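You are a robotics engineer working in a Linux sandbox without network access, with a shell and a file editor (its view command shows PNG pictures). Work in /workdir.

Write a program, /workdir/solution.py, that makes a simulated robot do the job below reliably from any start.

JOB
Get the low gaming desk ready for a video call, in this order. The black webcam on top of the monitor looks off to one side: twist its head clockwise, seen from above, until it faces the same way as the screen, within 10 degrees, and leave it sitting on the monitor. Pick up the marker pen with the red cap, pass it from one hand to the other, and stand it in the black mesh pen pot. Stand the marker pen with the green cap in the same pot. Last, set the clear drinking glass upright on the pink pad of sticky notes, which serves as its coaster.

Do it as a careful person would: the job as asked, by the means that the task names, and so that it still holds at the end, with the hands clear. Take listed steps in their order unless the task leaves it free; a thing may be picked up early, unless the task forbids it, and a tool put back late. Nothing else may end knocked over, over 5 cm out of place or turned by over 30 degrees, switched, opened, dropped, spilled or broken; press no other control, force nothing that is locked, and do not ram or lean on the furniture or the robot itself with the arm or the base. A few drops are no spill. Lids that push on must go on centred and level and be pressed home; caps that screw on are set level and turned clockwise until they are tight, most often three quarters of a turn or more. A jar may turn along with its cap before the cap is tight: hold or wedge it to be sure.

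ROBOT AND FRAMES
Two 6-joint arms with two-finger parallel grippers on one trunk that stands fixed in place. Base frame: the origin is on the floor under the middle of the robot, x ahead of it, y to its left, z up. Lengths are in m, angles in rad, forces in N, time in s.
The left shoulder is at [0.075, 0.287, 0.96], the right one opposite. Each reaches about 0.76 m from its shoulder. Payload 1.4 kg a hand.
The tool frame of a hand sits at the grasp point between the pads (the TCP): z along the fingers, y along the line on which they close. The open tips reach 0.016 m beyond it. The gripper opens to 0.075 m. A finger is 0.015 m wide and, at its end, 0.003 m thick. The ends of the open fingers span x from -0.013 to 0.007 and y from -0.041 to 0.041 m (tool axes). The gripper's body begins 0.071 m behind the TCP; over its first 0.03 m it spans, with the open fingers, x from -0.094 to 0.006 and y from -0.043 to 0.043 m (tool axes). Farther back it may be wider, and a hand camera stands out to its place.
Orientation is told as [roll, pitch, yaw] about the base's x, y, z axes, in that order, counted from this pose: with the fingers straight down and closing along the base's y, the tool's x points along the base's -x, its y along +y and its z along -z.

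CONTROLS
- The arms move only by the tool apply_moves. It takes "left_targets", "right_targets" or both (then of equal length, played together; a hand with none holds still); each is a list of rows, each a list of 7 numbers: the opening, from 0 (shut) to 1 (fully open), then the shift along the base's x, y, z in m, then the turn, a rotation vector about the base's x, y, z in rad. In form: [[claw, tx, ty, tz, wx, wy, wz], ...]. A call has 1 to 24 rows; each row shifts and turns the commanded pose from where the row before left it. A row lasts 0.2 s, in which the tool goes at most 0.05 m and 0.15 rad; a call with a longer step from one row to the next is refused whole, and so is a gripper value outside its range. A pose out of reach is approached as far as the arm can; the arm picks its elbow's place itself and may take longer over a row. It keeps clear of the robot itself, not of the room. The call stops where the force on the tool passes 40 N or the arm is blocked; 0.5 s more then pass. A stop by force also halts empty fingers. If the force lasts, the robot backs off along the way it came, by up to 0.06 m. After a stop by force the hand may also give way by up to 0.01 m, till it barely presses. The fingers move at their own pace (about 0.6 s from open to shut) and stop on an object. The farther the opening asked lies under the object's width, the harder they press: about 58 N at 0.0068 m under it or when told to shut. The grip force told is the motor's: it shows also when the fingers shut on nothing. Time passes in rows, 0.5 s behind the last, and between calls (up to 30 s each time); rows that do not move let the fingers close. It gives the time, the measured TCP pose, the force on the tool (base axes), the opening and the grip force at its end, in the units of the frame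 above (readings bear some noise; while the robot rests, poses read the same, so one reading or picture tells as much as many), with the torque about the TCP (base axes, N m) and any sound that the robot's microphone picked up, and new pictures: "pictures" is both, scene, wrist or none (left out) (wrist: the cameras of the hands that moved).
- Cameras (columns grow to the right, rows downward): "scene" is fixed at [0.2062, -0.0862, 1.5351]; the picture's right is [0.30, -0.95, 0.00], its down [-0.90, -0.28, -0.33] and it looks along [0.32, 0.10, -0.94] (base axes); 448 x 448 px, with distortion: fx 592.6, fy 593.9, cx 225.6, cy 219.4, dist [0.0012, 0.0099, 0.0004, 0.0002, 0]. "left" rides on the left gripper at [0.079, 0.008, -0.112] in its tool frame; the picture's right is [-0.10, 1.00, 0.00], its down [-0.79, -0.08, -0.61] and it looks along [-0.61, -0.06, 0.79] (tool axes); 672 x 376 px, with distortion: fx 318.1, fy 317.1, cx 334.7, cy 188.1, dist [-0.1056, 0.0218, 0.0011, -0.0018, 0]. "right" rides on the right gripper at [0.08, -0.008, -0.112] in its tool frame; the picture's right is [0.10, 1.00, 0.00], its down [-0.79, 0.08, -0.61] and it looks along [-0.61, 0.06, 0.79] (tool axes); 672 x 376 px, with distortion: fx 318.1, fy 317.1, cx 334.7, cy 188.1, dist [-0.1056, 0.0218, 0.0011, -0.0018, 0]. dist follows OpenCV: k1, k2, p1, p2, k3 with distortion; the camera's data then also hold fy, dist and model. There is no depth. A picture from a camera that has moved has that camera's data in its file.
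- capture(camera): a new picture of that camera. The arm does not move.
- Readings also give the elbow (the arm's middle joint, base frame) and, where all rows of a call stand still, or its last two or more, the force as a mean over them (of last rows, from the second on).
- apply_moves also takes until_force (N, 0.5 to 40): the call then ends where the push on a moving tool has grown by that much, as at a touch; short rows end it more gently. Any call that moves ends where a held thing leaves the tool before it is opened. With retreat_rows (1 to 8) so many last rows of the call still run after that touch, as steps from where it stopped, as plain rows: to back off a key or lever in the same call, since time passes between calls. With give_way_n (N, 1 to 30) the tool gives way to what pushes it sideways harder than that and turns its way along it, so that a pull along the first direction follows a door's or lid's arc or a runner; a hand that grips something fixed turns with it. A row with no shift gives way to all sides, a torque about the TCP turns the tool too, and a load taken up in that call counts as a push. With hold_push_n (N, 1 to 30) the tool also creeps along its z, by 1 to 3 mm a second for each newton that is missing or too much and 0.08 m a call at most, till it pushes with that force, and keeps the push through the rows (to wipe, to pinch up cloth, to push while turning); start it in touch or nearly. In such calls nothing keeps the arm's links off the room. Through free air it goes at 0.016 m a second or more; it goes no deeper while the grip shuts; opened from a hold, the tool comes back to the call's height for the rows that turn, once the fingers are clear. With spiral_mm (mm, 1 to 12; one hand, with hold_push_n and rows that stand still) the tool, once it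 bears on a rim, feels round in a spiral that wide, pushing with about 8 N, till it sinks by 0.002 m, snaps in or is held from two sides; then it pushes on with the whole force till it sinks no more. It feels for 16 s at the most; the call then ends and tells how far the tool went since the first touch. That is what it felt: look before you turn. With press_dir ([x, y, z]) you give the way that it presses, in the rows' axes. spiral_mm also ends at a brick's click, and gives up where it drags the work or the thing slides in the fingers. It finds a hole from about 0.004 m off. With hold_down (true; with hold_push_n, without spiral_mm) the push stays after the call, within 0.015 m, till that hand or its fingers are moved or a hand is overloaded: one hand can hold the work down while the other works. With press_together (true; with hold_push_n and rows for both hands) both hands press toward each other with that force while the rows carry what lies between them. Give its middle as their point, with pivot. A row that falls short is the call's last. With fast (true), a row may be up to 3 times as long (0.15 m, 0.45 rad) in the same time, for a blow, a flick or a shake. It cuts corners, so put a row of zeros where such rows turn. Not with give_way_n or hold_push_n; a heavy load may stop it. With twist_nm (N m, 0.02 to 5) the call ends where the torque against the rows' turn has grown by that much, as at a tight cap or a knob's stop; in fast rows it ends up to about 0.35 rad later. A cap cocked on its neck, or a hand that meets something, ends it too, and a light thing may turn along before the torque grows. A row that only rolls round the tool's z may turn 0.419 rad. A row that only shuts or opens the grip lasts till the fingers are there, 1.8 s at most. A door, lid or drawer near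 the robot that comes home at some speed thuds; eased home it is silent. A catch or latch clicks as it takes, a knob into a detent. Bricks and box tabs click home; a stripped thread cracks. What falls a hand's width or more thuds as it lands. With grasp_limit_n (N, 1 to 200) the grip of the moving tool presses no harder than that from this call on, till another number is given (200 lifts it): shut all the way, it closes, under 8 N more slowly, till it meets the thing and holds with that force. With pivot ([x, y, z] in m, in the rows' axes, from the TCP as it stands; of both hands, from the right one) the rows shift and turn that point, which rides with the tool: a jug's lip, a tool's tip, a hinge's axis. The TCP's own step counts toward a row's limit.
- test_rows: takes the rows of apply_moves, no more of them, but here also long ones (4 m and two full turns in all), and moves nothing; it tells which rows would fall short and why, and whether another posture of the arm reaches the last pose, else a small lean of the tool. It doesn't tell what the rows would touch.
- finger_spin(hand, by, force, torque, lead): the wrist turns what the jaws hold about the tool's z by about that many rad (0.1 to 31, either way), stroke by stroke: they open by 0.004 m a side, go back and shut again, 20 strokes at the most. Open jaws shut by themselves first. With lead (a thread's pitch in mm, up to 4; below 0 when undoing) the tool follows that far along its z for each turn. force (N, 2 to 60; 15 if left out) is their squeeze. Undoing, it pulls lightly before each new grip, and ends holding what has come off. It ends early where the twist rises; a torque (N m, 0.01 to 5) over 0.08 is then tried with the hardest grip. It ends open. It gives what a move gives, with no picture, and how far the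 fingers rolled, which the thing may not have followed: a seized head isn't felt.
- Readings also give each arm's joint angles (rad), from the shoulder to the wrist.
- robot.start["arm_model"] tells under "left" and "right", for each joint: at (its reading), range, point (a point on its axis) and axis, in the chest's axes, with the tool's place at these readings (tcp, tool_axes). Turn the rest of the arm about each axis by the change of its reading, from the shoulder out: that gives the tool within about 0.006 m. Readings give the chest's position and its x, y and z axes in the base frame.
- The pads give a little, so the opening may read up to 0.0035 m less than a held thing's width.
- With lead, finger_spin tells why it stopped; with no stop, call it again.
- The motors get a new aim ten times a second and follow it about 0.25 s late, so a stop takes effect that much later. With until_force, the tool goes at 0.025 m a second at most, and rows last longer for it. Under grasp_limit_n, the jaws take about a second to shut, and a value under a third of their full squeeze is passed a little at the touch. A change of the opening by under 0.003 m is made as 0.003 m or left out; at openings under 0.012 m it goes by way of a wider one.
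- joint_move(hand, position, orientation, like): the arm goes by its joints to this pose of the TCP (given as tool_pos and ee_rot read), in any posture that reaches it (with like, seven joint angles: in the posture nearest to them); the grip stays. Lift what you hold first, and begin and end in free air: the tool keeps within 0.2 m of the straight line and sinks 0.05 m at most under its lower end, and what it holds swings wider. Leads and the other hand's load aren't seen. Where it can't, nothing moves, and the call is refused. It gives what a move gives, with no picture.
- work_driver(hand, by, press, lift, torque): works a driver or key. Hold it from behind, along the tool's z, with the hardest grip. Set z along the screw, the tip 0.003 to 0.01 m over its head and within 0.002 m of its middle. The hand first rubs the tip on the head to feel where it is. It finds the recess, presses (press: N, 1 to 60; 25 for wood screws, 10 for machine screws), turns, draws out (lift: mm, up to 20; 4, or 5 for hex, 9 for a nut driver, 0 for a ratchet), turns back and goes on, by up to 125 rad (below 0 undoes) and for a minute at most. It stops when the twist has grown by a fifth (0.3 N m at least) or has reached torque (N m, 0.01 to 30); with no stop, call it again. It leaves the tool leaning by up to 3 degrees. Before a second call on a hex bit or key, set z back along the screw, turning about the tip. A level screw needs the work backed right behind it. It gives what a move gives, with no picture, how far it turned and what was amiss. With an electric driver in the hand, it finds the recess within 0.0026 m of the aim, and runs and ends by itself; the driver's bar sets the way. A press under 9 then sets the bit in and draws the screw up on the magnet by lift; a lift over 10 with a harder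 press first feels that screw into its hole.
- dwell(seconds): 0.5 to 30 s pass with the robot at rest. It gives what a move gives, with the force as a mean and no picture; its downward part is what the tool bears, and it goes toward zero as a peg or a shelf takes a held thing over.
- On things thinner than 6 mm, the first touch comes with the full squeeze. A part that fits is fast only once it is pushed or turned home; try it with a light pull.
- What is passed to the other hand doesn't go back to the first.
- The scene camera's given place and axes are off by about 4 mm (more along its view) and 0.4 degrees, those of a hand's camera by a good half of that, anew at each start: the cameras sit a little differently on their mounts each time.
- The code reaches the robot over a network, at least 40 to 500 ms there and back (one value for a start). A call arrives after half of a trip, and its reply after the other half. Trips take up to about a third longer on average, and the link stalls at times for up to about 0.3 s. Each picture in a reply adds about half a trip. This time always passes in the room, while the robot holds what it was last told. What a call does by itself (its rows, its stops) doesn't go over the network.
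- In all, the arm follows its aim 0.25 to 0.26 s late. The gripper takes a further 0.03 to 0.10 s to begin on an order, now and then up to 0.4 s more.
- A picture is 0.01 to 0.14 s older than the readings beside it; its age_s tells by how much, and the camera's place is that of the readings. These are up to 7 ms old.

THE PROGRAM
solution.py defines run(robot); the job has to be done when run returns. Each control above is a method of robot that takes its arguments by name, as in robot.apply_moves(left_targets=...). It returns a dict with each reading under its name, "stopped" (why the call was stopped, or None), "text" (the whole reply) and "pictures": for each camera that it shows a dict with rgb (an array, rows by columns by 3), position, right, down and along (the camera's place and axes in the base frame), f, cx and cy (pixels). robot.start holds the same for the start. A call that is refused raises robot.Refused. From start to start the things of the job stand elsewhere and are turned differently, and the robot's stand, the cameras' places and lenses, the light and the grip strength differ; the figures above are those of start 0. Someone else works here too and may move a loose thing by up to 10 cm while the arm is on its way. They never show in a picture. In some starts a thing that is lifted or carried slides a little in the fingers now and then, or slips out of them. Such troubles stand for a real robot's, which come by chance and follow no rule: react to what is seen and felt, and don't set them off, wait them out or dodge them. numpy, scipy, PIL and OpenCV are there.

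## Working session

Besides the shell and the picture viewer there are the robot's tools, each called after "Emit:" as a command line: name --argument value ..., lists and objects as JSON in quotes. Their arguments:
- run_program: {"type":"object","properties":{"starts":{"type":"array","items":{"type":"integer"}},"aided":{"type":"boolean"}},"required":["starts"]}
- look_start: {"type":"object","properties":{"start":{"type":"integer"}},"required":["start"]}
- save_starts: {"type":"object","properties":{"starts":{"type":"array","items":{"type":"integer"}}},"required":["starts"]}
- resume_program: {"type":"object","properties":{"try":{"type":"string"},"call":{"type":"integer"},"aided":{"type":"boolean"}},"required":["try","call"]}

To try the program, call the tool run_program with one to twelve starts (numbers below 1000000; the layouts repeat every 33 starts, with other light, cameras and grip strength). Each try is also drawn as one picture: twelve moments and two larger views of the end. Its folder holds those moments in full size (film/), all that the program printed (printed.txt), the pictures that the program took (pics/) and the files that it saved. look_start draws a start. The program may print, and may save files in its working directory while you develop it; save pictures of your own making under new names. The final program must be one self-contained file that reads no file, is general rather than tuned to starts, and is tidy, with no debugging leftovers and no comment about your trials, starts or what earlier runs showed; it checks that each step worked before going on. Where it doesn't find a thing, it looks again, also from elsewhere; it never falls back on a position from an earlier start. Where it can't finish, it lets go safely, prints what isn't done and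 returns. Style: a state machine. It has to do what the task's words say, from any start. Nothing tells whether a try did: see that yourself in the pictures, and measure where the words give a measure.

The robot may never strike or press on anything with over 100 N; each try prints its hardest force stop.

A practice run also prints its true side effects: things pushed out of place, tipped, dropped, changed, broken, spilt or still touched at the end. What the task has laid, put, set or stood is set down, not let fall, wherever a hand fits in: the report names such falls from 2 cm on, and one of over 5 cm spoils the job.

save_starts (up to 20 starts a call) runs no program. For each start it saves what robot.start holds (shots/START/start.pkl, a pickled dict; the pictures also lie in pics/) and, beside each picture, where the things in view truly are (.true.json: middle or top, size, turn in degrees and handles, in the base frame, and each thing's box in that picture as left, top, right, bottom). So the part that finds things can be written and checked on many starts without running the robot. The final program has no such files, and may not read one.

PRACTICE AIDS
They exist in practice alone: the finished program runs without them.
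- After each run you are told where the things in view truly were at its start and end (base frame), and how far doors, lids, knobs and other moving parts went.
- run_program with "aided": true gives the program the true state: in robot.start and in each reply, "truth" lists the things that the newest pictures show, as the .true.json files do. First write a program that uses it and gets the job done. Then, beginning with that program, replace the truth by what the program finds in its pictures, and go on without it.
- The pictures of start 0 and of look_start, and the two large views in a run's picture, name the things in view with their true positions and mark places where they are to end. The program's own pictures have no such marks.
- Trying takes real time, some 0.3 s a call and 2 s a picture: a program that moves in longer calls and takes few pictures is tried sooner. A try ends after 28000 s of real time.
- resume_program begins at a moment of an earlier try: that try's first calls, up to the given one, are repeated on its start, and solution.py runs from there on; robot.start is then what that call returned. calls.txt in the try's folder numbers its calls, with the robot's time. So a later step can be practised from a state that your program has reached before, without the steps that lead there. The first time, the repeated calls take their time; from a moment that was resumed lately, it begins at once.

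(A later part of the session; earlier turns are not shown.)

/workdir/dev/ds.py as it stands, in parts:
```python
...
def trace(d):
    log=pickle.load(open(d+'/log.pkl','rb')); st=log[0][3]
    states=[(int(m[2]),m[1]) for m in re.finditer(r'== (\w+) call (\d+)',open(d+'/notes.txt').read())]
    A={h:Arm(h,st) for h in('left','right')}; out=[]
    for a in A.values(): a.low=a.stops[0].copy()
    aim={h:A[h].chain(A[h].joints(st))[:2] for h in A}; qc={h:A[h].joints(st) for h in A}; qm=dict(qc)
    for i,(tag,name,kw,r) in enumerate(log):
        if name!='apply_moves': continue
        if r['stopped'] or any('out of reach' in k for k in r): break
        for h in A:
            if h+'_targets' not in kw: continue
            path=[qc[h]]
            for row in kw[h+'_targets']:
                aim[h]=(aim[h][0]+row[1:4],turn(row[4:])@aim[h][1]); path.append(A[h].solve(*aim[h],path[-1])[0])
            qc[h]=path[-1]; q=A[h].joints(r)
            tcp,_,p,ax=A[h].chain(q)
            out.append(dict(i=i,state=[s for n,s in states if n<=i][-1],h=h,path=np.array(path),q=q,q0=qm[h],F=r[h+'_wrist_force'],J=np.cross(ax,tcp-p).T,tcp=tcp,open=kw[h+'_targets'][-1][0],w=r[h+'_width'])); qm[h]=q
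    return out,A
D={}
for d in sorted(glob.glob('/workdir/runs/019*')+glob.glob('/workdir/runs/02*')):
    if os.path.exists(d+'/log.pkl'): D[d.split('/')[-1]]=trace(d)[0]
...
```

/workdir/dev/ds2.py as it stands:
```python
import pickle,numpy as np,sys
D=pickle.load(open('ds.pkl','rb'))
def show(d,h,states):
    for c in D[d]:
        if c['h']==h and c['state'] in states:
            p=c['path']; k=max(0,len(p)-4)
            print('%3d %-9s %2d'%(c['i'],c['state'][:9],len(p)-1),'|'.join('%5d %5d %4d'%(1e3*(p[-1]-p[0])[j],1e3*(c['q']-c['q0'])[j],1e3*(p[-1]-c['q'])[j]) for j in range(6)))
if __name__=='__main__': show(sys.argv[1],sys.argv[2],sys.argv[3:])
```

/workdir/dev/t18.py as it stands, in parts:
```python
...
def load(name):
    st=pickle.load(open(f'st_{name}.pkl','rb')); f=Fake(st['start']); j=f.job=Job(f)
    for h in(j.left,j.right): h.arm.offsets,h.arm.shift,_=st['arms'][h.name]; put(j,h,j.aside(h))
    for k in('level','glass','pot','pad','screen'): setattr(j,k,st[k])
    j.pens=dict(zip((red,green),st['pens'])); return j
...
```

Emit:
run_program --starts '[40,43,101,39,42,47,34,37]' --aided true

```text
start 40: the program ran to its end; ended at 622 s after 481 calls; force stops 0; side effects: none; picture: runs/023_start40/film.png
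truly, at the start (base frame, m): webcam head middle [0.513, 0.096, 0.739], turned to 40.0 degrees (shut -60.0, open 60.0); marker pen middle [0.293, 0.09, 0.409], turned -90.0 degrees; pen pot middle [0.29, -0.043, 0.357], turned -99.0 degrees; marker pen middle [0.317, 0.09, 0.409], turned -90.0 degrees; tumbler middle [0.305, 0.09, 0.354], turned -90.0 degrees; sticky notes middle [0.305, -0.145, 0.313], turned -90.0 degrees; webcam middle [0.519, 0.096, 0.695], turned -90.0 degrees
truly, at the end (base frame, m): webcam head middle [0.512, 0.093, 0.739], turned to -0.7 degrees (shut -60.0, open 60.0); marker pen middle [0.283, -0.047, 0.374], turned 165.0 degrees; pen pot middle [0.29, -0.043, 0.357], turned -99.0 degrees; marker pen middle [0.286, -0.027, 0.376], turned 165.0 degrees; tumbler middle [0.334, 0.034, 0.365], turned -64.0 degrees; sticky notes middle [0.305, -0.145, 0.313], turned -90.0 degrees; webcam middle [0.519, 0.094, 0.695], turned -91.0 degrees; headset middle [0.357, 0.303, 0.37], turned -90.0 degrees; monitor screen middle [0.511, 0.039, 0.524], turned to -0.2 degrees (shut -4.0, open 15.0); menu mouse button middle [0.408, -0.263, 0.334], slid to -0.0 (shut 0.0, open 0.001); scroll wheel middle [0.414, -0.247, 0.334], turned to -0.0 degrees (shut 0.0, open 360.0); main mouse button middle [0.414, -0.231, 0.334], slid to -0.0 (shut 0.0, open 0.001); lamp plug middle [0.209, 0.54, 0.5], turned -6.0 degrees; headset volume wheel middle [0.304, 0.225, 0.336], turned to 120.0 degrees (shut 0.0, open 240.0); mouse middle [0.379, -0.242, 0.329], turned -99.0 degrees; control key middle [0.384, 0.191, 0.332], slid to -0.0 (shut 0.0, open 0.004)
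truly, parts that move: webcam head turns from -60 (shut) to 60 (open) degrees: 40 at the start, -0.7 to 40 on the way, -0.7 at the end; monitor screen turns from -4 (shut) to 15 (open) degrees: -0 at the start, -0.2 to -0 on the way, -0.2 at the end; keypad enter key slides from 0 (shut) to 4 (open) mm: -0 at the start, -0 to -0 on the way, -0 at the end; decimal key slides from 0 (shut) to 4 (open) mm: -0 at the start, -0 to -0 on the way, -0 at the end; keypad three key slides from 0 (shut) to 4 (open) mm: -0 at the start, -0 to -0 on the way, -0 at the end; keypad zero key slides from 0 (shut) to 4 (open) mm: -0 at the start, -0 to -0 on the way, -0 at the end; keypad six key slides from 0 (shut) to 4 (open) mm: -0 at the start, -0 to -0 on the way, -0 at the end; keypad two key slides from 0 (shut) to 4 (open) mm: -0 at the start, -0 to -0 on the way, -0 at the end
set_glass: the right hand was stopped (stopped in row 6 (right hand): the held thing left the tool; the commanded pose is now the measured one)
pick_glass: the glass is not where it was seen
pick_glass: the glass is not where it was seen
pick_glass: the glass is not where it was seen
pick_glass: the glass is not where it was seen
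pick_glass: the glass is not where it was seen
Not done: set the glass on the pad; take the hands clear

start 43: the program ran to its end; ended at 475 s after 382 calls; force stops 0; side effects: none; picture: runs/023_start43/film.png
truly, at the start (base frame, m): webcam head middle [0.563, 0.096, 0.739], turned to 40.0 degrees (shut -60.0, open 60.0); marker pen middle [0.343, 0.09, 0.409], turned -90.0 degrees; pen pot middle [0.352, -0.05, 0.357], turned -90.0 degrees; marker pen middle [0.367, 0.09, 0.409], turned -90.0 degrees; tumbler middle [0.355, 0.09, 0.354], turned -90.0 degrees; sticky notes middle [0.355, -0.145, 0.313], turned -90.0 degrees; webcam middle [0.569, 0.096, 0.695], turned -90.0 degrees
truly, at the end (base frame, m): webcam head middle [0.562, 0.093, 0.739], turned to 0.0 degrees (shut -60.0, open 60.0); marker pen middle [0.336, -0.051, 0.378], turned 170.0 degrees; pen pot middle [0.352, -0.05, 0.357], turned -90.0 degrees; marker pen middle [0.346, -0.033, 0.378], turned 168.0 degrees; tumbler middle [0.352, -0.143, 0.364], turned -149.0 degrees; sticky notes middle [0.355, -0.145, 0.313], turned -90.0 degrees; webcam middle [0.569, 0.094, 0.695], turned -92.0 degrees; headset middle [0.407, 0.303, 0.37], turned -90.0 degrees; headset volume wheel middle [0.354, 0.224, 0.336], turned to 120.0 degrees (shut 0.0, open 240.0); menu mouse button middle [0.458, -0.263, 0.334], slid to -0.0 (shut 0.0, open 0.001); scroll wheel middle [0.464, -0.247, 0.334], turned to -0.0 degrees (shut 0.0, open 360.0); mouse middle [0.429, -0.242, 0.329], turned -99.0 degrees; monitor screen middle [0.561, 0.039, 0.524], turned to -0.2 degrees (shut -4.0, open 15.0); main mouse button middle [0.464, -0.231, 0.334], slid to -0.0 (shut 0.0, open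 0.001); forward mouse button middle [0.441, -0.212, 0.33], slid to -0.0 (shut 0.0, open 0.001); control key middle [0.434, 0.191, 0.332], slid to -0.0 (shut 0.0, open 0.004)
truly, parts that move: webcam head turns from -60 (shut) to 60 (open) degrees: 40 at the start, 0 to 40 on the way, 0 at the end; monitor screen turns from -4 (shut) to 15 (open) degrees: -0 at the start, -0.2 to -0 on the way, -0.2 at the end; decimal key slides from 0 (shut) to 4 (open) mm: -0 at the start, -0 to -0 on the way, -0 at the end; keypad enter key slides from 0 (shut) to 4 (open) mm: -0 at the start, -0 to -0 on the way, -0 at the end; keypad zero key slides from 0 (shut) to 4 (open) mm: -0 at the start, -0 to -0 on the way, -0 at the end; keypad three key slides from 0 (shut) to 4 (open) mm: -0 at the start, -0 to -0 on the way, -0 at the end; forward arrow key slides from 0 (shut) to 4 (open) mm: -0 at the start, -0 to -0 on the way, -0 at the end; keypad two key slides from 0 (shut) to 4 (open) mm: -0 at the start, -0 to -0 on the way, -0 at the end
The job is done.

start 101: the program ran to its end; ended at 600 s after 490 calls; force stops 0; side effects: none; picture: runs/023_start101/film.png
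truly, at the start (base frame, m): webcam head middle [0.613, 0.096, 0.739], turned to 40.0 degrees (shut -60.0, open 60.0); marker pen middle [0.393, 0.09, 0.409], turned -90.0 degrees; pen pot middle [0.395, -0.037, 0.357], turned 178.0 degrees; marker pen middle [0.417, 0.09, 0.409], turned -90.0 degrees; tumbler middle [0.405, 0.09, 0.354], turned -90.0 degrees; sticky notes middle [0.405, -0.145, 0.313], turned -90.0 degrees; extension lead plug middle [0.359, 0.536, 0.76], turned -6.0 degrees; webcam middle [0.619, 0.096, 0.695], turned -90.0 degrees
truly, at the end (base frame, m): webcam head middle [0.612, 0.093, 0.739], turned to -0.9 degrees (shut -60.0, open 60.0); marker pen middle [0.384, -0.039, 0.376], turned 167.0 degrees; pen pot middle [0.395, -0.037, 0.357], turned 178.0 degrees; marker pen middle [0.387, -0.017, 0.378], turned 177.0 degrees; tumbler middle [0.404, -0.144, 0.364], turned -118.0 degrees; sticky notes middle [0.405, -0.145, 0.313], turned -90.0 degrees; lamp plug middle [0.309, 0.54, 0.5], turned -6.0 degrees; headset middle [0.457, 0.303, 0.37], turned -90.0 degrees; webcam middle [0.619, 0.093, 0.695], turned -91.0 degrees; headset volume wheel middle [0.404, 0.224, 0.336], turned to 120.0 degrees (shut 0.0, open 240.0); lamp cord middle [0.379, 0.464, 0.359]; menu mouse button middle [0.508, -0.263, 0.334], slid to -0.0 (shut 0.0, open 0.001); mouse middle [0.479, -0.242, 0.329], turned -99.0 degrees; scroll wheel middle [0.514, -0.247, 0.334], turned to -0.0 degrees (shut 0.0, open 360.0); control key middle [0.484, 0.191, 0.332], slid to -0.0 (shut 0.0, open 0.004); main mouse button middle [0.514, -0.231, 0.334], slid to -0.0 (shut 0.0, open 0.001)
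truly, parts that move: webcam head turns from -60 (shut) to 60 (open) degrees: 40 at the start, -0.9 to 40.1 on the way, -0.9 at the end; monitor screen turns from -4 (shut) to 15 (open) degrees: -0 at the start, -0.2 to -0 on the way, -0.2 at the end; decimal key slides from 0 (shut) to 4 (open) mm: -0 at the start, -0 to -0 on the way, -0 at the end; keypad zero key slides from 0 (shut) to 4 (open) mm: -0 at the start, -0 to -0 on the way, -0 at the end; keypad enter key slides from 0 (shut) to 4 (open) mm: -0 at the start, -0 to -0 on the way, -0 at the end; forward arrow key slides from 0 (shut) to 4 (open) mm: -0 at the start, -0 to -0 on the way, -0 at the end; keypad three key slides from 0 (shut) to 4 (open) mm: -0 at the start, -0 to -0 on the way, -0 at the end; keypad two key slides from 0 (shut) to 4 (open) mm: -0 at the start, -0 to -0 on the way, -0 at the end
The job is done.

start 39: the program ran to its end; ended at 530 s after 405 calls; force stops 0; side effects: none; picture: runs/023_start39/film.png
truly, at the start (base frame, m): webcam head middle [0.613, 0.096, 0.739], turned to 40.0 degrees (shut -60.0, open 60.0); marker pen middle [0.393, 0.09, 0.409], turned -90.0 degrees; pen pot middle [0.388, -0.033, 0.357], turned 3.0 degrees; marker pen middle [0.417, 0.09, 0.409], turned -90.0 degrees; tumbler middle [0.405, 0.09, 0.354], turned -90.0 degrees; sticky notes middle [0.405, -0.145, 0.313], turned -90.0 degrees; webcam middle [0.619, 0.096, 0.695], turned -90.0 degrees
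truly, at the end (base frame, m): webcam head middle [0.612, 0.095, 0.739], turned to -1.2 degrees (shut -60.0, open 60.0); marker pen middle [0.375, -0.034, 0.377], turned -179.0 degrees; pen pot middle [0.388, -0.033, 0.357], turned 3.0 degrees; marker pen middle [0.379, -0.013, 0.378], turned -172.0 degrees; tumbler middle [0.406, -0.145, 0.364], turned -124.0 degrees; sticky notes middle [0.406, -0.145, 0.313], turned -90.0 degrees; lamp plug middle [0.309, 0.54, 0.5], turned -6.0 degrees; headset middle [0.458, 0.303, 0.37], turned -90.0 degrees; webcam middle [0.619, 0.095, 0.695], turned -91.0 degrees; headset volume wheel middle [0.404, 0.224, 0.336], turned to 120.0 degrees (shut 0.0, open 240.0); lamp cord middle [0.379, 0.464, 0.359]; menu mouse button middle [0.508, -0.263, 0.334], slid to -0.0 (shut 0.0, open 0.001); mouse middle [0.479, -0.242, 0.329], turned -99.0 degrees; scroll wheel middle [0.514, -0.247, 0.334], turned to -0.0 degrees (shut 0.0, open 360.0); forward mouse button middle [0.491, -0.212, 0.33], slid to -0.0 (shut 0.0, open 0.001); main mouse button middle [0.514, -0.231, 0.334], slid to -0.0 (shut 0.0, open 0.001)
truly, parts that move: webcam head turns from -60 (shut) to 60 (open) degrees: 40 at the start, -1.2 to 40 on the way, -1.2 at the end; monitor screen turns from -4 (shut) to 15 (open) degrees: -0 at the start, -0.2 to -0 on the way, -0.2 at the end; decimal key slides from 0 (shut) to 4 (open) mm: -0 at the start, -0 to -0 on the way, -0 at the end; keypad enter key slides from 0 (shut) to 4 (open) mm: -0 at the start, -0 to -0 on the way, -0 at the end; keypad zero key slides from 0 (shut) to 4 (open) mm: -0 at the start, -0 to -0 on the way, -0 at the end; keypad three key slides from 0 (shut) to 4 (open) mm: -0 at the start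, -0 to -0 on the way, -0 at the end; forward arrow key slides from 0 (shut) to 4 (open) mm: -0 at the start, -0 to -0 on the way, -0 at the end; keypad two key slides from 0 (shut) to 4 (open) mm: -0 at the start, -0 to -0 on the way, -0 at the end
The job is done.

start 42: the program ran to its end; ended at 611 s after 494 calls; force stops 1, the hardest at 40 N; side effects: none; picture: runs/023_start42/film.png
truly, at the start (base frame, m): webcam head middle [0.513, 0.096, 0.739], turned to 40.0 degrees (shut -60.0, open 60.0); marker pen middle [0.293, 0.09, 0.409], turned -90.0 degrees; pen pot middle [0.302, -0.05, 0.357], turned -90.0 degrees; marker pen middle [0.317, 0.09, 0.409], turned -90.0 degrees; tumbler middle [0.305, 0.09, 0.354], turned -90.0 degrees; sticky notes middle [0.305, -0.145, 0.313], turned -90.0 degrees; webcam middle [0.519, 0.096, 0.695], turned -90.0 degrees; monitor screen middle [0.511, 0.039, 0.524], turned to -0.0 degrees (shut -4.0, open 15.0)
truly, at the end (base frame, m): webcam head middle [0.512, 0.093, 0.739], turned to 0.8 degrees (shut -60.0, open 60.0); marker pen middle [0.297, -0.047, 0.373], turned 149.0 degrees; pen pot middle [0.302, -0.05, 0.357], turned -90.0 degrees; marker pen middle [0.302, -0.026, 0.379], turned 163.0 degrees; tumbler middle [0.31, -0.145, 0.364], turned -166.0 degrees; sticky notes middle [0.305, -0.145, 0.313], turned -90.0 degrees; webcam middle [0.519, 0.093, 0.695], turned -92.0 degrees; headset middle [0.358, 0.303, 0.37], turned -90.0 degrees; monitor screen middle [0.511, 0.039, 0.524], turned to -0.2 degrees (shut -4.0, open 15.0); menu mouse button middle [0.408, -0.263, 0.334], slid to -0.0 (shut 0.0, open 0.001); scroll wheel middle [0.414, -0.247, 0.334], turned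 to -0.0 degrees (shut 0.0, open 360.0); main mouse button middle [0.414, -0.231, 0.334], slid to -0.0 (shut 0.0, open 0.001); mouse middle [0.379, -0.242, 0.329], turned -99.0 degrees; forward mouse button middle [0.391, -0.212, 0.33], slid to -0.0 (shut 0.0, open 0.001); headset volume wheel middle [0.304, 0.224, 0.336], turned to 120.0 degrees (shut 0.0, open 240.0); control key middle [0.384, 0.191, 0.332], slid to -0.0 (shut 0.0, open 0.004)
truly, parts that move: webcam head turns from -60 (shut) to 60 (open) degrees: 40 at the start, 0.8 to 40 on the way, 0.8 at the end; monitor screen turns from -4 (shut) to 15 (open) degrees: -0 at the start, -0.2 to -0 on the way, -0.2 at the end; keypad enter key slides from 0 (shut) to 4 (open) mm: -0 at the start, -0 to -0 on the way, -0 at the end; decimal key slides from 0 (shut) to 4 (open) mm: -0 at the start, -0 to -0 on the way, -0 at the end; keypad three key slides from 0 (shut) to 4 (open) mm: -0 at the start, -0 to -0 on the way, -0 at the end; keypad zero key slides from 0 (shut) to 4 (open) mm: -0 at the start, -0 to -0 on the way, -0 at the end; keypad two key slides from 0 (shut) to 4 (open) mm: -0 at the start, -0 to -0 on the way, -0 at the end; keypad six key slides from 0 (shut) to 4 (open) mm: -0 at the start, -0 to -0 on the way, -0 at the end
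pick_glass: the left hand was stopped (stopped in row 6 (left hand): the force on the tool passed its limit at 40 N (the readings are from after the stop); the commanded pose is now the measured one)
The job is done.

start 47: the program ran to its end; ended at 529 s after 367 calls; force stops 0; side effects: none; picture: runs/023_start47/film.png
truly, at the start (base frame, m): webcam head middle [0.513, 0.096, 0.739], turned to 40.0 degrees (shut -60.0, open 60.0); marker pen middle [0.293, 0.09, 0.409], turned -90.0 degrees; pen pot middle [0.302, -0.05, 0.357], turned -90.0 degrees; marker pen middle [0.317, 0.09, 0.409], turned -90.0 degrees; tumbler middle [0.305, 0.09, 0.354], turned -90.0 degrees; sticky notes middle [0.305, -0.145, 0.313], turned -90.0 degrees; webcam middle [0.519, 0.096, 0.695], turned -90.0 degrees; monitor screen middle [0.511, 0.039, 0.524], turned to -0.0 degrees (shut -4.0, open 15.0)
truly, at the end (base frame, m): webcam head middle [0.512, 0.093, 0.739], turned to 0.6 degrees (shut -60.0, open 60.0); marker pen middle [0.292, -0.055, 0.374], turned 154.0 degrees; pen pot middle [0.302, -0.05, 0.357], turned -90.0 degrees; marker pen middle [0.296, -0.033, 0.378], turned 161.0 degrees; tumbler middle [0.305, -0.14, 0.364], turned -127.0 degrees; sticky notes middle [0.305, -0.145, 0.313], turned -90.0 degrees; webcam middle [0.519, 0.093, 0.695], turned -92.0 degrees; headset middle [0.358, 0.303, 0.37], turned -90.0 degrees; menu mouse button middle [0.408, -0.263, 0.334], slid to -0.0 (shut 0.0, open 0.001); monitor screen middle [0.511, 0.039, 0.524], turned to -0.2 degrees (shut -4.0, open 15.0); scroll wheel middle [0.414, -0.247, 0.334], turned to -0.0 degrees (shut 0.0, open 360.0); main mouse button middle [0.414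, -0.231, 0.334], slid to -0.0 (shut 0.0, open 0.001); mouse middle [0.379, -0.242, 0.329], turned -99.0 degrees; headset volume wheel middle [0.304, 0.224, 0.336], turned to 120.0 degrees (shut 0.0, open 240.0); keypad enter key middle [0.386, -0.169, 0.333], slid to -0.0 (shut 0.0, open 0.004); plus key middle [0.423, -0.17, 0.334], slid to -0.0 (shut 0.0, open 0.004)
truly, parts that move: webcam head turns from -60 (shut) to 60 (open) degrees: 40 at the start, 0.6 to 40 on the way, 0.6 at the end; monitor screen turns from -4 (shut) to 15 (open) degrees: -0 at the start, -0.2 to -0 on the way, -0.2 at the end; keypad enter key slides from 0 (shut) to 4 (open) mm: -0 at the start, -0 to -0 on the way, -0 at the end; decimal key slides from 0 (shut) to 4 (open) mm: -0 at the start, -0 to -0 on the way, -0 at the end; keypad three key slides from 0 (shut) to 4 (open) mm: -0 at the start, -0 to -0 on the way, -0 at the end; keypad zero key slides from 0 (shut) to 4 (open) mm: -0 at the start, -0 to -0 on the way, -0 at the end; keypad six key slides from 0 (shut) to 4 (open) mm: -0 at the start, -0 to -0 on the way, -0 at the end; plus key slides from 0 (shut) to 4 (open) mm: -0 at the start, -0 to -0 on the way, -0 at the end
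The job is done.

start 34: the program ran to its end; ended at 436 s after 235 calls; force stops 0; side effects: none; picture: runs/023_start34/film.png
truly, at the start (base frame, m): webcam head middle [0.513, 0.046, 0.739], turned to 40.0 degrees (shut -60.0, open 60.0); marker pen middle [0.293, 0.04, 0.409], turned -90.0 degrees; pen pot middle [0.288, -0.085, 0.357], turned -94.0 degrees; marker pen middle [0.317, 0.04, 0.409], turned -90.0 degrees; tumbler middle [0.305, 0.04, 0.354], turned -90.0 degrees; sticky notes middle [0.305, -0.195, 0.313], turned -90.0 degrees; webcam middle [0.519, 0.046, 0.695], turned -90.0 degrees
truly, at the end (base frame, m): webcam head middle [0.512, 0.045, 0.739], turned to -0.2 degrees (shut -60.0, open 60.0); marker pen middle [0.274, -0.091, 0.378], turned 179.0 degrees; pen pot middle [0.288, -0.085, 0.357], turned -94.0 degrees; marker pen middle [0.277, -0.071, 0.378], turned 176.0 degrees; tumbler middle [0.307, -0.188, 0.364], turned -100.0 degrees; sticky notes middle [0.305, -0.195, 0.313], turned -90.0 degrees; decimal key middle [0.377, -0.201, 0.332], slid to -0.0 (shut 0.0, open 0.004); keypad enter key middle [0.386, -0.219, 0.333], slid to -0.0 (shut 0.0, open 0.004); keypad zero key middle [0.377, -0.182, 0.332], slid to -0.0 (shut 0.0, open 0.004); forward mouse button middle [0.391, -0.262, 0.33], slid to -0.0 (shut 0.0, open 0.001); mouse middle [0.379, -0.292, 0.329], turned -99.0 degrees; keypad three key middle [0.396, -0.201, 0.333], slid to -0.0 (shut 0.0, open 0.004); forward arrow key middle [0.378, -0.159, 0.332], slid to -0.0 (shut 0.0, open 0.004); lamp plug middle [0.209, 0.49, 0.5], turned -6.0 degrees; keypad two key middle [0.396, -0.182, 0.333], slid to -0.0 (shut 0.0, open 0.004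); webcam middle [0.519, 0.045, 0.695], turned -91.0 degrees
truly, parts that move: webcam head turns from -60 (shut) to 60 (open) degrees: 40 at the start, -0.2 to 40.4 on the way, -0.2 at the end; monitor screen turns from -4 (shut) to 15 (open) degrees: -0 at the start, -0.2 to -0 on the way, -0.2 at the end; forward arrow key slides from 0 (shut) to 4 (open) mm: -0 at the start, -0 to -0 on the way, -0 at the end; keypad zero key slides from 0 (shut) to 4 (open) mm: -0 at the start, -0 to -0 on the way, -0 at the end; down arrow key slides from 0 (shut) to 4 (open) mm: -0 at the start, -0 to -0 on the way, -0 at the end; keypad one key slides from 0 (shut) to 4 (open) mm: -0 at the start, -0 to -0 on the way, -0 at the end; keypad two key slides from 0 (shut) to 4 (open) mm: -0 at the start, -0 to -0 on the way, -0 at the end; decimal key slides from 0 (shut) to 4 (open) mm: -0 at the start, -0 to -0 on the way, -0 at the end
The job is done.

start 37: the program ran to its end; ended at 423 s after 237 calls; force stops 0; side effects: none; picture: runs/023_start37/film.png
truly, at the start (base frame, m): webcam head middle [0.513, -0.004, 0.739], turned to 40.0 degrees (shut -60.0, open 60.0); marker pen middle [0.293, -0.01, 0.409], turned -90.0 degrees; pen pot middle [0.295, -0.14, 0.357], turned -88.0 degrees; marker pen middle [0.317, -0.01, 0.409], turned -90.0 degrees; tumbler middle [0.305, -0.01, 0.354], turned -90.0 degrees; sticky notes middle [0.305, -0.245, 0.313], turned -90.0 degrees; webcam middle [0.519, -0.004, 0.695], turned -90.0 degrees
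truly, at the end (base frame, m): webcam head middle [0.513, -0.006, 0.739], turned to -1.8 degrees (shut -60.0, open 60.0); marker pen middle [0.29, -0.142, 0.374], turned 179.0 degrees; pen pot middle [0.295, -0.14, 0.357], turned -88.0 degrees; marker pen middle [0.286, -0.121, 0.378], turned -176.0 degrees; tumbler middle [0.31, -0.245, 0.364], turned -90.0 degrees; sticky notes middle [0.306, -0.245, 0.313], turned -90.0 degrees; lamp plug middle [0.209, 0.44, 0.5], turned -6.0 degrees; decimal key middle [0.377, -0.251, 0.332], slid to -0.0 (shut 0.0, open 0.004); keypad enter key middle [0.386, -0.269, 0.333], slid to -0.0 (shut 0.0, open 0.004); keypad zero key middle [0.378, -0.232, 0.332], slid to -0.0 (shut 0.0, open 0.004); forward mouse button middle [0.391, -0.312, 0.33], slid to -0.0 (shut 0.0, open 0.001); mouse middle [0.379, -0.342, 0.329], turned -99.0 degrees; keypad three key middle [0.396, -0.251, 0.333], slid to -0.0 (shut 0.0, open 0.004); forward arrow key middle [0.378, -0.209, 0.332], slid to -0.0 (shut 0.0, open 0.004); keypad two key middle [0.396, -0.232, 0.333], slid to -0.0 (shut 0.0, open 0.004); main mouse button middle [0.414, -0.331, 0.334], slid to -0.0 (shut 0.0, open 0.001)
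truly, parts that move: webcam head turns from -60 (shut) to 60 (open) degrees: 40 at the start, -1.8 to 40.3 on the way, -1.8 at the end; monitor screen turns from -4 (shut) to 15 (open) degrees: -0 at the start, -0.2 to -0 on the way, -0.2 at the end; back arrow key slides from 0 (shut) to 4 (open) mm: -0 at the start, -0 to -0 on the way, -0 at the end; down arrow key slides from 0 (shut) to 4 (open) mm: -0 at the start, -0 to -0 on the way, -0 at the end; up arrow key slides from 0 (shut) to 4 (open) mm: -0 at the start, -0 to -0 on the way, -0 at the end; second control key slides from 0 (shut) to 4 (open) mm: -0 at the start, -0 to -0 on the way, -0 at the end; forward arrow key slides from 0 (shut) to 4 (open) mm: -0 at the start, -0 to -0 on the way, -0 at the end; second shift key slides from 0 (shut) to 4 (open) mm: -0 at the start, -0 to -0 on the way, -0 at the end
The job is done.
```

```bash
cd /workdir/runs; sed -n '/== find_glass/,$p' 023_start40/notes.txt | head -48 | cut -c1-190; echo; sed -n '/== find_glass/,$p' 023_start42/notes.txt | head -32 | cut -c1-190; grep -h "^at l" 023_*/notes.txt | sed 's/mar\[.*//; s/.*miss//' | tr '\n' ' '; grep misses 023_*/notes.txt | cut -c1-90; grep -h "^plan" 023_*/notes.txt
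```

```text
== find_glass call 181
seek glass [278.1  94.9 404.3] [] 0.63
seek pad [ 276.3 -142.2  322.3] [-0.8] 0.87
gfound r [ 227.2 -188.8  609.1] w 75.0 g 0.1 pen[290,-43,357] y-99 t0 tum[305,90,354] y-90 t0 sti[305,-145,313] y-90 t0
== pick_glass call 196
plan left [ 0. 25.  7.] [291.3  53.9 404.3] 0.0
near [276.1  95.4 404.3] 0.52
gat l [271.4 132.6 397.5] w 15.9 g 0.1 miss [ 0.7  0.2 -0.2  0.1  0.1 -0. ] pen[290,-43,357] y-99 t0 tum[305,90,354] y-90 t0 sti[305,-145,313] y-90 t0
ggrip l [272.8 132.5 397.2] w 4.8 g 51.3 miss [-0.7  0.3  0.1 -0.   0.2 -0. ] pen[290,-43,357] y-99 t0 tum[302,91,355] y-94 t1 sti[305,-145,313] y-90 t0
gup l [274.9 130.2 418.5] w 4.8 g 51.3 miss [-2.8  2.7 -1.2  0.6  0.4 -0. ] pen[290,-43,357] y-99 t0 tum[302,89,375] y-94 t1 sti[305,-145,313] y-90 t0
== set_glass call 293
ghover l [288.9  89.8 418. ] w 4.8 g 51.2 miss [-1.7  1.6 -0.7  0.4  0.3 -0.1] pen[290,-43,357] y-99 t0 tum[316,51,375] y-94 t1 sti[305,-145,313] y-90 t0
glow l [287.8  92.1 409.4] w 4.8 g 51.1 miss [-0.6 -0.8 -0.1 -0.3  0.2 -0.1] pen[290,-43,357] y-99 t0 tum[315,53,366] y-94 t0 sti[305,-145,313] y-90 t0
gdown l [287.   91.4 397.4] w 4.8 g 51.3 miss [ 0.3 -0.  -0.1 -0.2  0.   0. ] pen[290,-43,357] y-99 t0 tum[316,52,355] y-94 t1 sti[305,-145,313] y-90 t0
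grest l [287.5  92.4 396.7] w 4.8 g 50.9 miss [-0.3 -1.   0.6 -0.4 -0.1  0.1] pen[290,-43,357] y-99 t0 tum[315,52,355] y-94 t0 sti[305,-145,313] y-90 t0
gout l [275.  96. 494.] w 15.6 g 0.0 pen[290,-43,357] y-99 t0 tum[316,52,354] y-93 t0 sti[305,-145,313] y-90 t0
== find_glass call 304
seek glass [290.5  56.9 404.3] [] 0.51
seek pad [ 276.9 -142.4  322.3] [-0.5] 0.88
gfound r [ 226.  -193.2  608.9] w 75.0 g 0.0 pen[290,-43,357] y-99 t0 tum[316,52,354] y-93 t0 sti[305,-145,313] y-90 t0
== pick_glass call 318
plan right [60. 30.  7.] [ 276.9 -142.4  414.3] 22.5
near [290.3  50.7 404.3] 0.44
gat r [321.5  28.5 397.3] w 15.9 g 0.1 miss [-0.7 -0.1  0.  -0.2  0.2 -0.1] pen[290,-43,357] y-99 t0 tum[319,47,354] y-82 t0 sti[305,-145,313] y-90 t0
ggrip r [320.9  28.9 397.2] w 4.8 g 51.1 miss [-0.1 -0.5  0.1 -0.2  0.2  0. ] pen[290,-43,357] y-99 t0 tum[317,46,355] y-78 t0 sti[305,-145,313] y-90 t0
gup r [324.3  32.4 418.6] w 4.8 g 50.6 miss [-3.5 -3.9 -1.3 -0.7  0.5  0.1] pen[290,-43,357] y-99 t0 tum[318,50,375] y-78 t1 sti[305,-145,313] y-90 t0
== set_glass call 341
TROUBLE the right hand was stopped (stopped in row 6 (right hand): the held thing left the tool; the commanded pose is now the measured one)
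trouble l [351.5 291.3 660.6] w 74.7 g 0.0 mar[283,-47,374] y165 t59 mar[286,-27,376] y165 t64
trouble r [333.7  43.3 485.7] w 0.0 g 29.0 mar[283,-47,374] y165 t59 mar[286,-27,376] y165 t64
trouble l [351.5 291.3 660.6] w 74.7 g 0.0 mar[283,-47,374] y165 t59 mar[286,-27,376] y165 t64
== recover call 345
== find_glass call 347
seek glass [287.1  36.6 404.3] [] 0.43
seek pad [ 277.  -142.2  322.3] [-0.5] 0.88
gfound r [ 225.  -193.3  609.7] w 75.0 g 0.0 pen[290,-43,357] y-99 t0 tum[332,31,365] y-74 t36 sti[305,-145,313] y-90 t0
== pick_glass call 361
plan right [52.5 30.   7. ] [ 277.  -142.2  414.3] 22.5
near [297.8  32.8 404.3] 0.11
TROUBLE the glass is not where it was seen
trouble l [349.  293.2 660.7] w 74.7 g 0.1 mar[283,-47,374] y165 t59 mar[286,-27,376] y165 t64
trouble r [302.1 -10.2 428.9] w 15.9 g 0.0 mar[283,-47,374] y165 t59 mar[286,-27,376] y165 t64
trouble l [349.  293.2 660.7] w 74.7 g 0.1 mar[283,-47,374] y165 t59 mar[286,-27,376] y165 t64
== recover call 373
== find_glass call 374
seek glass [286.6  37.5 404.3] [] 0.48
seek pad [ 276.6 -142.3  322.3] [-0.9] 0.86
gfound r [ 227.  -192.   609.3] w 74.7 g 0.0 pen[290,-43,357] y-99 t0 tum[332,31,365] y-74 t36 sti[305,-145,313] y-90 t0

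== find_glass call 192
seek glass [295.9  87.8 404.3] [] 0.68
seek pad [ 294.1 -146.8  322.3] [-0.4] 0.81
gfound r [ 240.3 -194.4  592.8] w 74.7 g 0.0 pen[302,-50,357] y-90 t0 tum[305,90,354] y-90 t0 sti[305,-145,313] y-90 t0
== pick_glass call 207
plan left [ 0. 30.  7.] [294.1  40.4 404.3] 0.0
near [294.8  88.3 404.3] 0.56
TROUBLE the left hand was stopped (stopped in row 6 (left hand): the force on the tool passed its limit at 40 N (the readings are from after the stop); the commanded pose is now the measured
trouble l [277.7 126.6 420.4] w 15.8 g 0.1 mar[297,-47,373] y148 t65 mar[302,-26,379] y163 t72
trouble r [ 351.9 -289.5  661.5] w 74.7 g 0.1 mar[297,-47,373] y148 t65 mar[302,-26,379] y163 t72
trouble l [277.7 126.6 420.4] w 15.8 g 0.1 mar[297,-47,373] y148 t65 mar[302,-26,379] y163 t72
== recover call 303
== find_glass call 304
seek glass [295.7  87.9 404.3] [] 0.68
seek pad [ 294.2 -147.   322.3] [-0.3] 0.85
gfound r [ 238.9 -197.1  589.6] w 74.7 g 0.0 pen[302,-50,357] y-90 t0 tum[305,90,354] y-90 t0 sti[305,-145,313] y-90 t0
== pick_glass call 318
plan left [ 0. 30.  7.] [294.2  40.4 404.3] 0.0
near [293.9  88.6 404.3] 0.56
gat l [289.7 125.5 399. ] w 15.7 g 0.0 miss [ 0.2  0.5 -1.7  0.  -0.   0.1] pen[302,-50,357] y-90 t0 tum[305,90,354] y-90 t0 sti[305,-145,313] y-90 t0
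ggrip l [290.3 124.7 399.6] w 4.9 g 51.8 miss [-0.4  1.4 -2.3  0.4 -0.1  0.2] pen[302,-50,357] y-90 t0 tum[301,89,355] y-96 t1 sti[305,-145,313] y-90 t0
gup l [293.6 125.6 417.8] w 4.9 g 52.3 miss [-3.7  0.5 -0.6  0.1  0.5 -0. ] pen[302,-50,357] y-90 t0 tum[304,90,372] y-96 t1 sti[305,-145,313] y-90 t0
== set_glass call 419
ghover l [289.7  76.7 418.3] w 4.9 g 51.9 miss [ 0.5  1.3 -1.1  0.2 -0.   0.1] pen[302,-50,357] y-90 t0 tum[300,45,372] y-96 t0 sti[305,-145,313] y-90 t0
glow l [289.2  78.3 409. ] w 4.9 g 52.4 miss [ 0.9 -0.4  0.3 -0.  -0.2  0.1] pen[302,-50,357] y-90 t0 tum[299,46,363] y-96 t0 sti[305,-145,313] y-90 t0
gdown l [290.6  76.8 399.9] w 4.9 g 52.4 miss [-0.4  1.1 -2.6  0.1  0.2 -0.1] pen[302,-50,357] y-90 t0 tum[301,45,355] y-96 t0 sti[305,-145,313] y-90 t0
grest l [290.4  78.  398.9] w 4.9 g 51.9 miss [-0.2 -0.1 -1.6 -0.3 -0.1  0. ] pen[302,-50,357] y-90 t0 tum[301,45,354] y-96 t0 sti[305,-145,313] y-90 t0
gout l [279.7  79.  494.9] w 15.8 g 0.0 pen[302,-50,357] y-90 t0 tum[301,45,354] y-96 t0 sti[305,-145,313] y-90 t0
== find_glass call 432
seek glass [292.3  42.9 404.3] [] 0.64
seek pad [ 294.2 -147.2  322.3] [-0.3] 0.82
gfound r [ 241.9 -197.4  589.1] w 74.7 g 0.1 pen[302,-50,357] y-90 t0 tum[301,45,354] y-96 t0 sti[305,-145,313] y-90 t0
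 [-0.4  0.7 -0.2  0.   0.1 -0. ]   [ 0.2  0.6 -0.3  0.2 -0.1  0.1]   [-1.6 -0.4  0.   0.   0.1 -0. ]   [-0.5  0.5  0.4 -0.   0.1  0. ]   [ 0.2  0.4  0.7  0.2 -0.2 -0.1]   [ 0.   1.4 -0.9 -0.  -0.3  0.2]   [ 0.   0.6  0.7 -0.   0.2 -0.1]   [-0.4  0.3 -0.5 -0.  -0.  -0. ]   [ 1.1 -0.1  0.8 -0.1 -0.1  0. ]   [ 0.8 -0.2 -0.4 -0.2  0.  -0. ]   [-1.5  0.  -0.8  0.1  0.1 -0. ]   [-1.4  0.8 -0.6  0.   0.  -0.1]   [-0.3  0.7  0.1  0.3  0.1 -0. ]   [-0.6  1.2 -0.5  0.2  0.1  0.3]   [ 1.7 -1.  -0.4 -0.3 -0.2  0.2]   [ 1.2 -0.7  0.1  0.1 -0.1 -0. ]  023_start101/notes.txt:misses [(5.3, 5.3, 24), (5.6, 5.6, 333), (7.3, 7.3, 5)] [(5.3, 5.3,
023_start34/notes.txt:misses [(4.7, 4.7, 24), (5.2, 5.2, 157), (7.3, 7.3, 57)] [(4.7, 4.7,
023_start37/notes.txt:misses [(5.1, 5.1, 55), (5.1, 5.1, 58), (6.2, 6.2, 212)] [(5.1, 5.1,
023_start39/notes.txt:misses [(5.5, 5.5, 120), (5.7, 5.7, 310), (7.3, 7.3, 5)] [(5.5, 5.5,
023_start40/notes.txt:misses [(5.5, 5.5, 303), (7.4, 7.4, 330), (12.4, 12.4, 329)] [(5.5, 
023_start42/notes.txt:misses [(5.1, 5.1, 304), (6.8, 6.8, 455), (12.2, 12.2, 454)] [(5.1, 
023_start43/notes.txt:misses [(4.5, 4.5, 315), (4.5, 4.5, 317), (6.3, 6.3, 61)] [(4.5, 4.5
023_start47/notes.txt:misses [(4.9, 4.9, 5), (4.9, 4.9, 61), (6.5, 6.5, 340)] [(4.9, 4.9, 
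plan left [ 0. 30.  7.] [396.   59.9 400. ] 0.0
plan right [30. 35. -3.] [ 396.3 -140.8  410. ] 0.0
plan right [15. 25.  7.] [ 317.2 -193.1  409. ] 0.0
plan right [ 7.5 30.   7. ] [ 288.8 -253.   410.5] 7.5
plan left [ 0. 30.  7.] [381.5  53.8 401.8] 0.0
plan right [30. 30.  7.] [ 381.9 -150.4  411.8] 0.0
plan left [ 0. 25.  7.] [291.3  53.9 404.3] 0.0
plan right [60. 30.  7.] [ 276.9 -142.4  414.3] 22.5
plan right [52.5 30.   7. ] [ 277.  -142.2  414.3] 22.5
plan right [52.5 30.   7. ] [ 276.6 -142.3  414.3] 22.5
plan right [52.5 30.   7. ] [ 276.8 -142.5  414.3] 22.5
plan right [52.5 30.   7. ] [ 276.6 -142.6  414.3] 22.5
plan right [52.5 30.   7. ] [ 276.4 -142.7  414.3] 22.5
plan left [ 0. 30.  7.] [294.1  40.4 404.3] 0.0
plan left [ 0. 30.  7.] [294.2  40.4 404.3] 0.0
plan right [60. 30.  7.] [ 294.2 -147.2  414.3] 0.0
plan left [ 0. 30.  7.] [339.5  40.6 403.6] 0.0
plan right [60. 30.  7.] [ 339.6 -144.6  413.6] 0.0
plan left [ 0. 30.  7.] [286.9  35.2 402. ] 0.0
plan right [60. 30.  7.] [ 279.4 -153.   412. ] 22.5
```

```bash
cd /workdir/runs; for f in $(grep -l "held thing left" */notes.txt); do echo $f; grep -B3 -A12 "held thing left" $f | grep "^gup\|^gfound\|^trouble r\|^plan" | cut -c1-170 | head -4; done; cd ../dev; sed -i "s/glob.glob('\/workdir\/runs\/019\*')+glob.glob('\/workdir\/runs\/02\*')/glob.glob('\/workdir\/runs\/'+sys.argv[1])/; s/if r\['stopped'\] or any('out of reach' in k for k in r): break/if log[i-1][3].get('stopped'): break/" ds.py; cp ds.pkl ds_old.pkl; python3 ds.py 023_start42; python3 ds2.py 023_start42 left pick_glass;  python3 - <<'E'
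import pickle,numpy as np
np.set_printoptions(precision=3,suppress=True,linewidth=170)
D=pickle.load(open('ds.pkl','rb'))
for c in D['023_start42']:
    if c['state']=='pick_glass': print(c['i'],c['h'],len(c['path'])-1,c['tcp'],c['F'],c['q'])
E
```

```text
015_start3/notes.txt
gup r [340.5   7.7 414.8] w 5.1 g 31.6 miss [-3.8 -3.6 -1.9 -0.2  0.4 -0.1] pen[355,-88,357] y0 t0 tum[356,42,377] y-88 t2 sti[349,-187,313] y102 t0
trouble r [344.2 -98.8 555.8] w 0.0 g 9.8 mar[347,-91,374] y155 t59 mar[355,-73,376] y153 t62
016_start3/notes.txt
017_start11/notes.txt
gup r [336.8  -5.9 412.4] w 5.1 g 30.6 miss [-0.1  1.3 -0.6 -0.3  0.2 -0. ] pen[352,-100,357] y-90 t0 tum[350,36,373] y-88 t0 sti[355,-195,313] y-90 t0
trouble r [347.6   6.8 457.8] w 0.0 g 21.7 mar[344,-92,374] y-163 t60 mar[347,-116,377] y-176 t65
gfound r [ 287.8 -253.6  585. ] w 75.0 g 0.1 pen[352,-100,357] y-90 t0 tum[350,5,354] y-86 t0 sti[355,-195,313] y-90 t0
plan right [-30.  30.   0.] [ 337.8 -201.5  408.8] [ 0. 30.  0.]
017_start3/notes.txt
gup r [337.2   3.  411.9] w 5.3 g 31.7 miss [ 0.1  1.6  0.9 -0.1  0.2 -0.1] pen[355,-88,357] y0 t0 tum[352,37,373] y-87 t0 sti[349,-187,313] y102 t0
trouble r [347.5  17.6 492.5] w 0.0 g 22.9 mar[348,-94,374] y174 t68 mar[346,-75,377] y175 t64
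gfound r [ 284.  -236.3  585.4] w 75.0 g 0.1 pen[355,-89,358] y0 t1 tum[359,-10,354] y-82 t0 sti[349,-187,313] y102 t0
plan right [45. 15.  0.] [ 336.8 -185.2  409.8] [ 0. 15.  0.]
018_start3/notes.txt
020_start30/notes.txt
gup r [299.6  -8.2 412.2] w 5.1 g 30.7 miss [ 0.3  0.5  0.7 -0.5  0.1  0.1] pen[302,-100,357] y-90 t0 tum[301,38,373] y-89 t1 sti[305,-195,313] y-90 t0
trouble r [307.2   1.6 460.3] w 0.0 g 7.2 mar[297,-100,374] y161 t59 mar[300,-79,378] y164 t68
gfound r [ 242.7 -255.6  585.9] w 75.1 g 0.2 pen[302,-100,357] y-90 t0 tum[305,1,354] y-88 t0 sti[305,-195,313] y-90 t0
plan right [45. 20.  0.] [ 293.3 -206.2  410. ] [ 0. 20.  0.]
023_start40/notes.txt
gup r [324.3  32.4 418.6] w 4.8 g 50.6 miss [-3.5 -3.9 -1.3 -0.7  0.5  0.1] pen[290,-43,357] y-99 t0 tum[318,50,375] y-78 t1 sti[305,-145,313] y-90 t0
trouble r [333.7  43.3 485.7] w 0.0 g 29.0 mar[283,-47,374] y165 t59 mar[286,-27,376] y165 t64
gfound r [ 225.  -193.3  609.7] w 75.0 g 0.0 pen[290,-43,357] y-99 t0 tum[332,31,365] y-74 t36 sti[305,-145,313] y-90 t0
plan right [52.5 30.   7. ] [ 277.  -142.2  414.3] 22.5
295 pick_glas 11   777   780   -4|  803   769   28| -264  -259  -12| -632  -617   -9|  503   498   -2| 1220  1218    0
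296 pick_glas  8    -8    -2  -10|  225   237   17| -249  -259   -2|   31    22    0|  -13     0  -15|   -8     0   -9
298 pick_glas  6   -25   -25  -11|   36    34   20|  -58   -48  -12|   14    11    2|  -10   -11  -14|  -20   -22   -8
299 pick_glas  6   -17    -3  -26|   37     0   57|  -73    -6  -79|   28    -2   32|   -7    -6  -15|  -16   -13  -12
405 pick_glas 11   758   760  -13|  793   801   58| -295  -290  -60| -591  -611   10|  476   486   -9| 1211  1202    0
406 pick_glas  7     5     8  -16|  212   207   63| -247  -234  -73|   39    24   26|    4     4   -9|    6    14   -7
408 pick_glas  6   -19   -14  -22|   42    42   62|  -61   -56  -78|   14     7   33|  -12   -10  -10|  -22   -16  -14
409 pick_glas  6   -17   -17  -22|   38    37   63|  -72   -70  -80|   28    24   37|    8     6   -7|  -16   -18  -12
410 pick_glas  6   -16    -7  -32|   40    37   66|  -75   -64  -91|   32    22   48|  -18    -4  -22|  -15    -5  -22
411 pick_glas  3    -6   -10  -28|    0     4   62|   -3   -15  -80|    4    16   37|   -3    -5  -21|   -6    -5  -24
412 pick_glas  3     0     1  -29|  -22    -8   49|   12    17  -85|  -14   -10   32|   -1    -2  -20|   -2    -5  -21
414 pick_glas  3     0    -3  -26|    0    -2   51|    0     2  -87|    0    -4   36|    0    -6  -13|    0    -2  -19
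416 pick_glas  3     4     2  -23|   -8     0   43|    4    -2  -80|  -26     2    8|    8     5   -9|   14     3   -7
417 pick_glas  7    -3    -6  -21|  -80   -66   28|   93    84  -72|  -33   -25    0|    0     3  -13|   -6    -8   -6
207 right 8 [ 0.354 -0.29   0.659] [-1.5, 1.4, -2.6] [ 0.014  0.778  2.416 -0.38   1.407 -0.515]
295 left 11 [0.275 0.125 0.491] [0.8, -0.9, 4.4] [ 0.777  1.555  2.14  -0.977  1.902  0.745]
296 left 8 [0.274 0.126 0.428] [-1.4, -0.5, 2.5] [ 0.775  1.792  1.881 -0.955  1.901  0.745]
298 left 6 [0.279 0.13  0.418] [-0.5, -1.2, 2.5] [ 0.75   1.826  1.833 -0.944  1.89   0.723]
299 left 6 [0.281 0.128 0.418] [0.0, 1.4, 1.6] [ 0.747  1.826  1.826 -0.946  1.883  0.71 ]
318 right 8 [ 0.354 -0.291  0.661] [-0.1, 1.4, -2.7] [ 0.014  0.768  2.419 -0.374  1.412 -0.517]
405 left 11 [0.276 0.127 0.485] [0.4, 0.3, 2.4] [ 0.763  1.576  2.117 -0.972  1.887  0.73 ]
406 left 7 [0.275 0.125 0.429] [-0.2, 0.2, 2.0] [ 0.771  1.784  1.883 -0.948  1.892  0.744]
408 left 6 [0.278 0.125 0.417] [-0.5, -0.7, 2.3] [ 0.757  1.827  1.826 -0.941  1.881  0.728]
409 left 6 [0.287 0.126 0.406] [-0.6, -0.6, 2.9] [ 0.74   1.864  1.756 -0.916  1.887  0.71 ]
410 left 6 [0.292 0.124 0.395] [-0.1, 0.7, 2.4] [ 0.733  1.902  1.691 -0.894  1.883  0.705]
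411 left 3 [0.294 0.125 0.393] [-1.0, -1.1, 1.7] [ 0.723  1.906  1.676 -0.878  1.878  0.7  ]
412 left 3 [0.293 0.125 0.396] [1.7, -1.1, -2.2] [ 0.724  1.897  1.693 -0.888  1.876  0.695]
414 left 3 [0.293 0.124 0.397] [0.0, -0.9, 0.5] [ 0.721  1.895  1.695 -0.892  1.869  0.693]
416 left 3 [0.294 0.124 0.397] [-0.7, 0.5, -3.0] [ 0.723  1.895  1.693 -0.89   1.874  0.696]
417 left 7 [0.297 0.125 0.415] [-1.4, -0.7, -7.1] [ 0.717  1.829  1.778 -0.915  1.878  0.688]
446 right 8 [ 0.354 -0.292  0.659] [-1.2, 0.2, -4.4] [ 0.007  0.778  2.416 -0.379  1.403 -0.524]
449 right 15 [0.318 0.01  0.493] [-0.6, -0.9, 4.3] [ 0.836  1.527  1.709 -0.618  1.419 -0.185]
450 right 8 [0.319 0.008 0.432] [-0.6, -0.8, 3.7] [ 0.833  1.759  1.457 -0.592  1.424 -0.19 ]
452 right 5 [0.325 0.011 0.424] [-2.3, -2.0, 3.7] [ 0.826  1.799  1.391 -0.574  1.421 -0.19 ]
453 right 6 [0.337 0.019 0.416] [0.3, -1.1, 2.9] [ 0.822  1.845  1.292 -0.539  1.436 -0.19 ]
454 right 7 [0.322 0.006 0.418] [0.7, -0.2, -1.0] [ 0.827  1.819  1.389 -0.592  1.429 -0.201]
455 right 7 [0.316 0.004 0.432] [1.4, 1.1, -3.8] [ 0.824  1.756  1.478 -0.607  1.405 -0.197]
456 right 4 [0.319 0.005 0.433] [-0.6, -0.2, -3.0] [ 0.822  1.754  1.475 -0.607  1.412 -0.199]
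457 right 6 [0.323 0.014 0.424] [-0.8, -1.4, 3.9] [ 0.831  1.799  1.391 -0.576  1.417 -0.188]
458 right 6 [0.325 0.017 0.411] [-1.2, -2.7, 4.1] [ 0.834  1.855  1.3   -0.539  1.419 -0.185]
459 right 6 [0.329 0.022 0.397] [-1.1, -1.0, 4.2] [ 0.838  1.922  1.18  -0.48   1.426 -0.183]
460 right 3 [0.329 0.023 0.399] [1.1, 1.5, -4.6] [ 0.84   1.916  1.19  -0.49   1.429 -0.187]
462 right 3 [0.328 0.023 0.399] [0.2, 1.4, 0.6] [ 0.841  1.916  1.192 -0.492  1.428 -0.185]
464 right 3 [0.328 0.023 0.401] [-0.9, -0.3, 0.3] [ 0.836  1.908  1.211 -0.51   1.419 -0.18 ]
465 right 7 [0.33  0.026 0.421] [1.6, 2.0, -8.4] [ 0.84   1.827  1.307 -0.529  1.426 -0.182]
```

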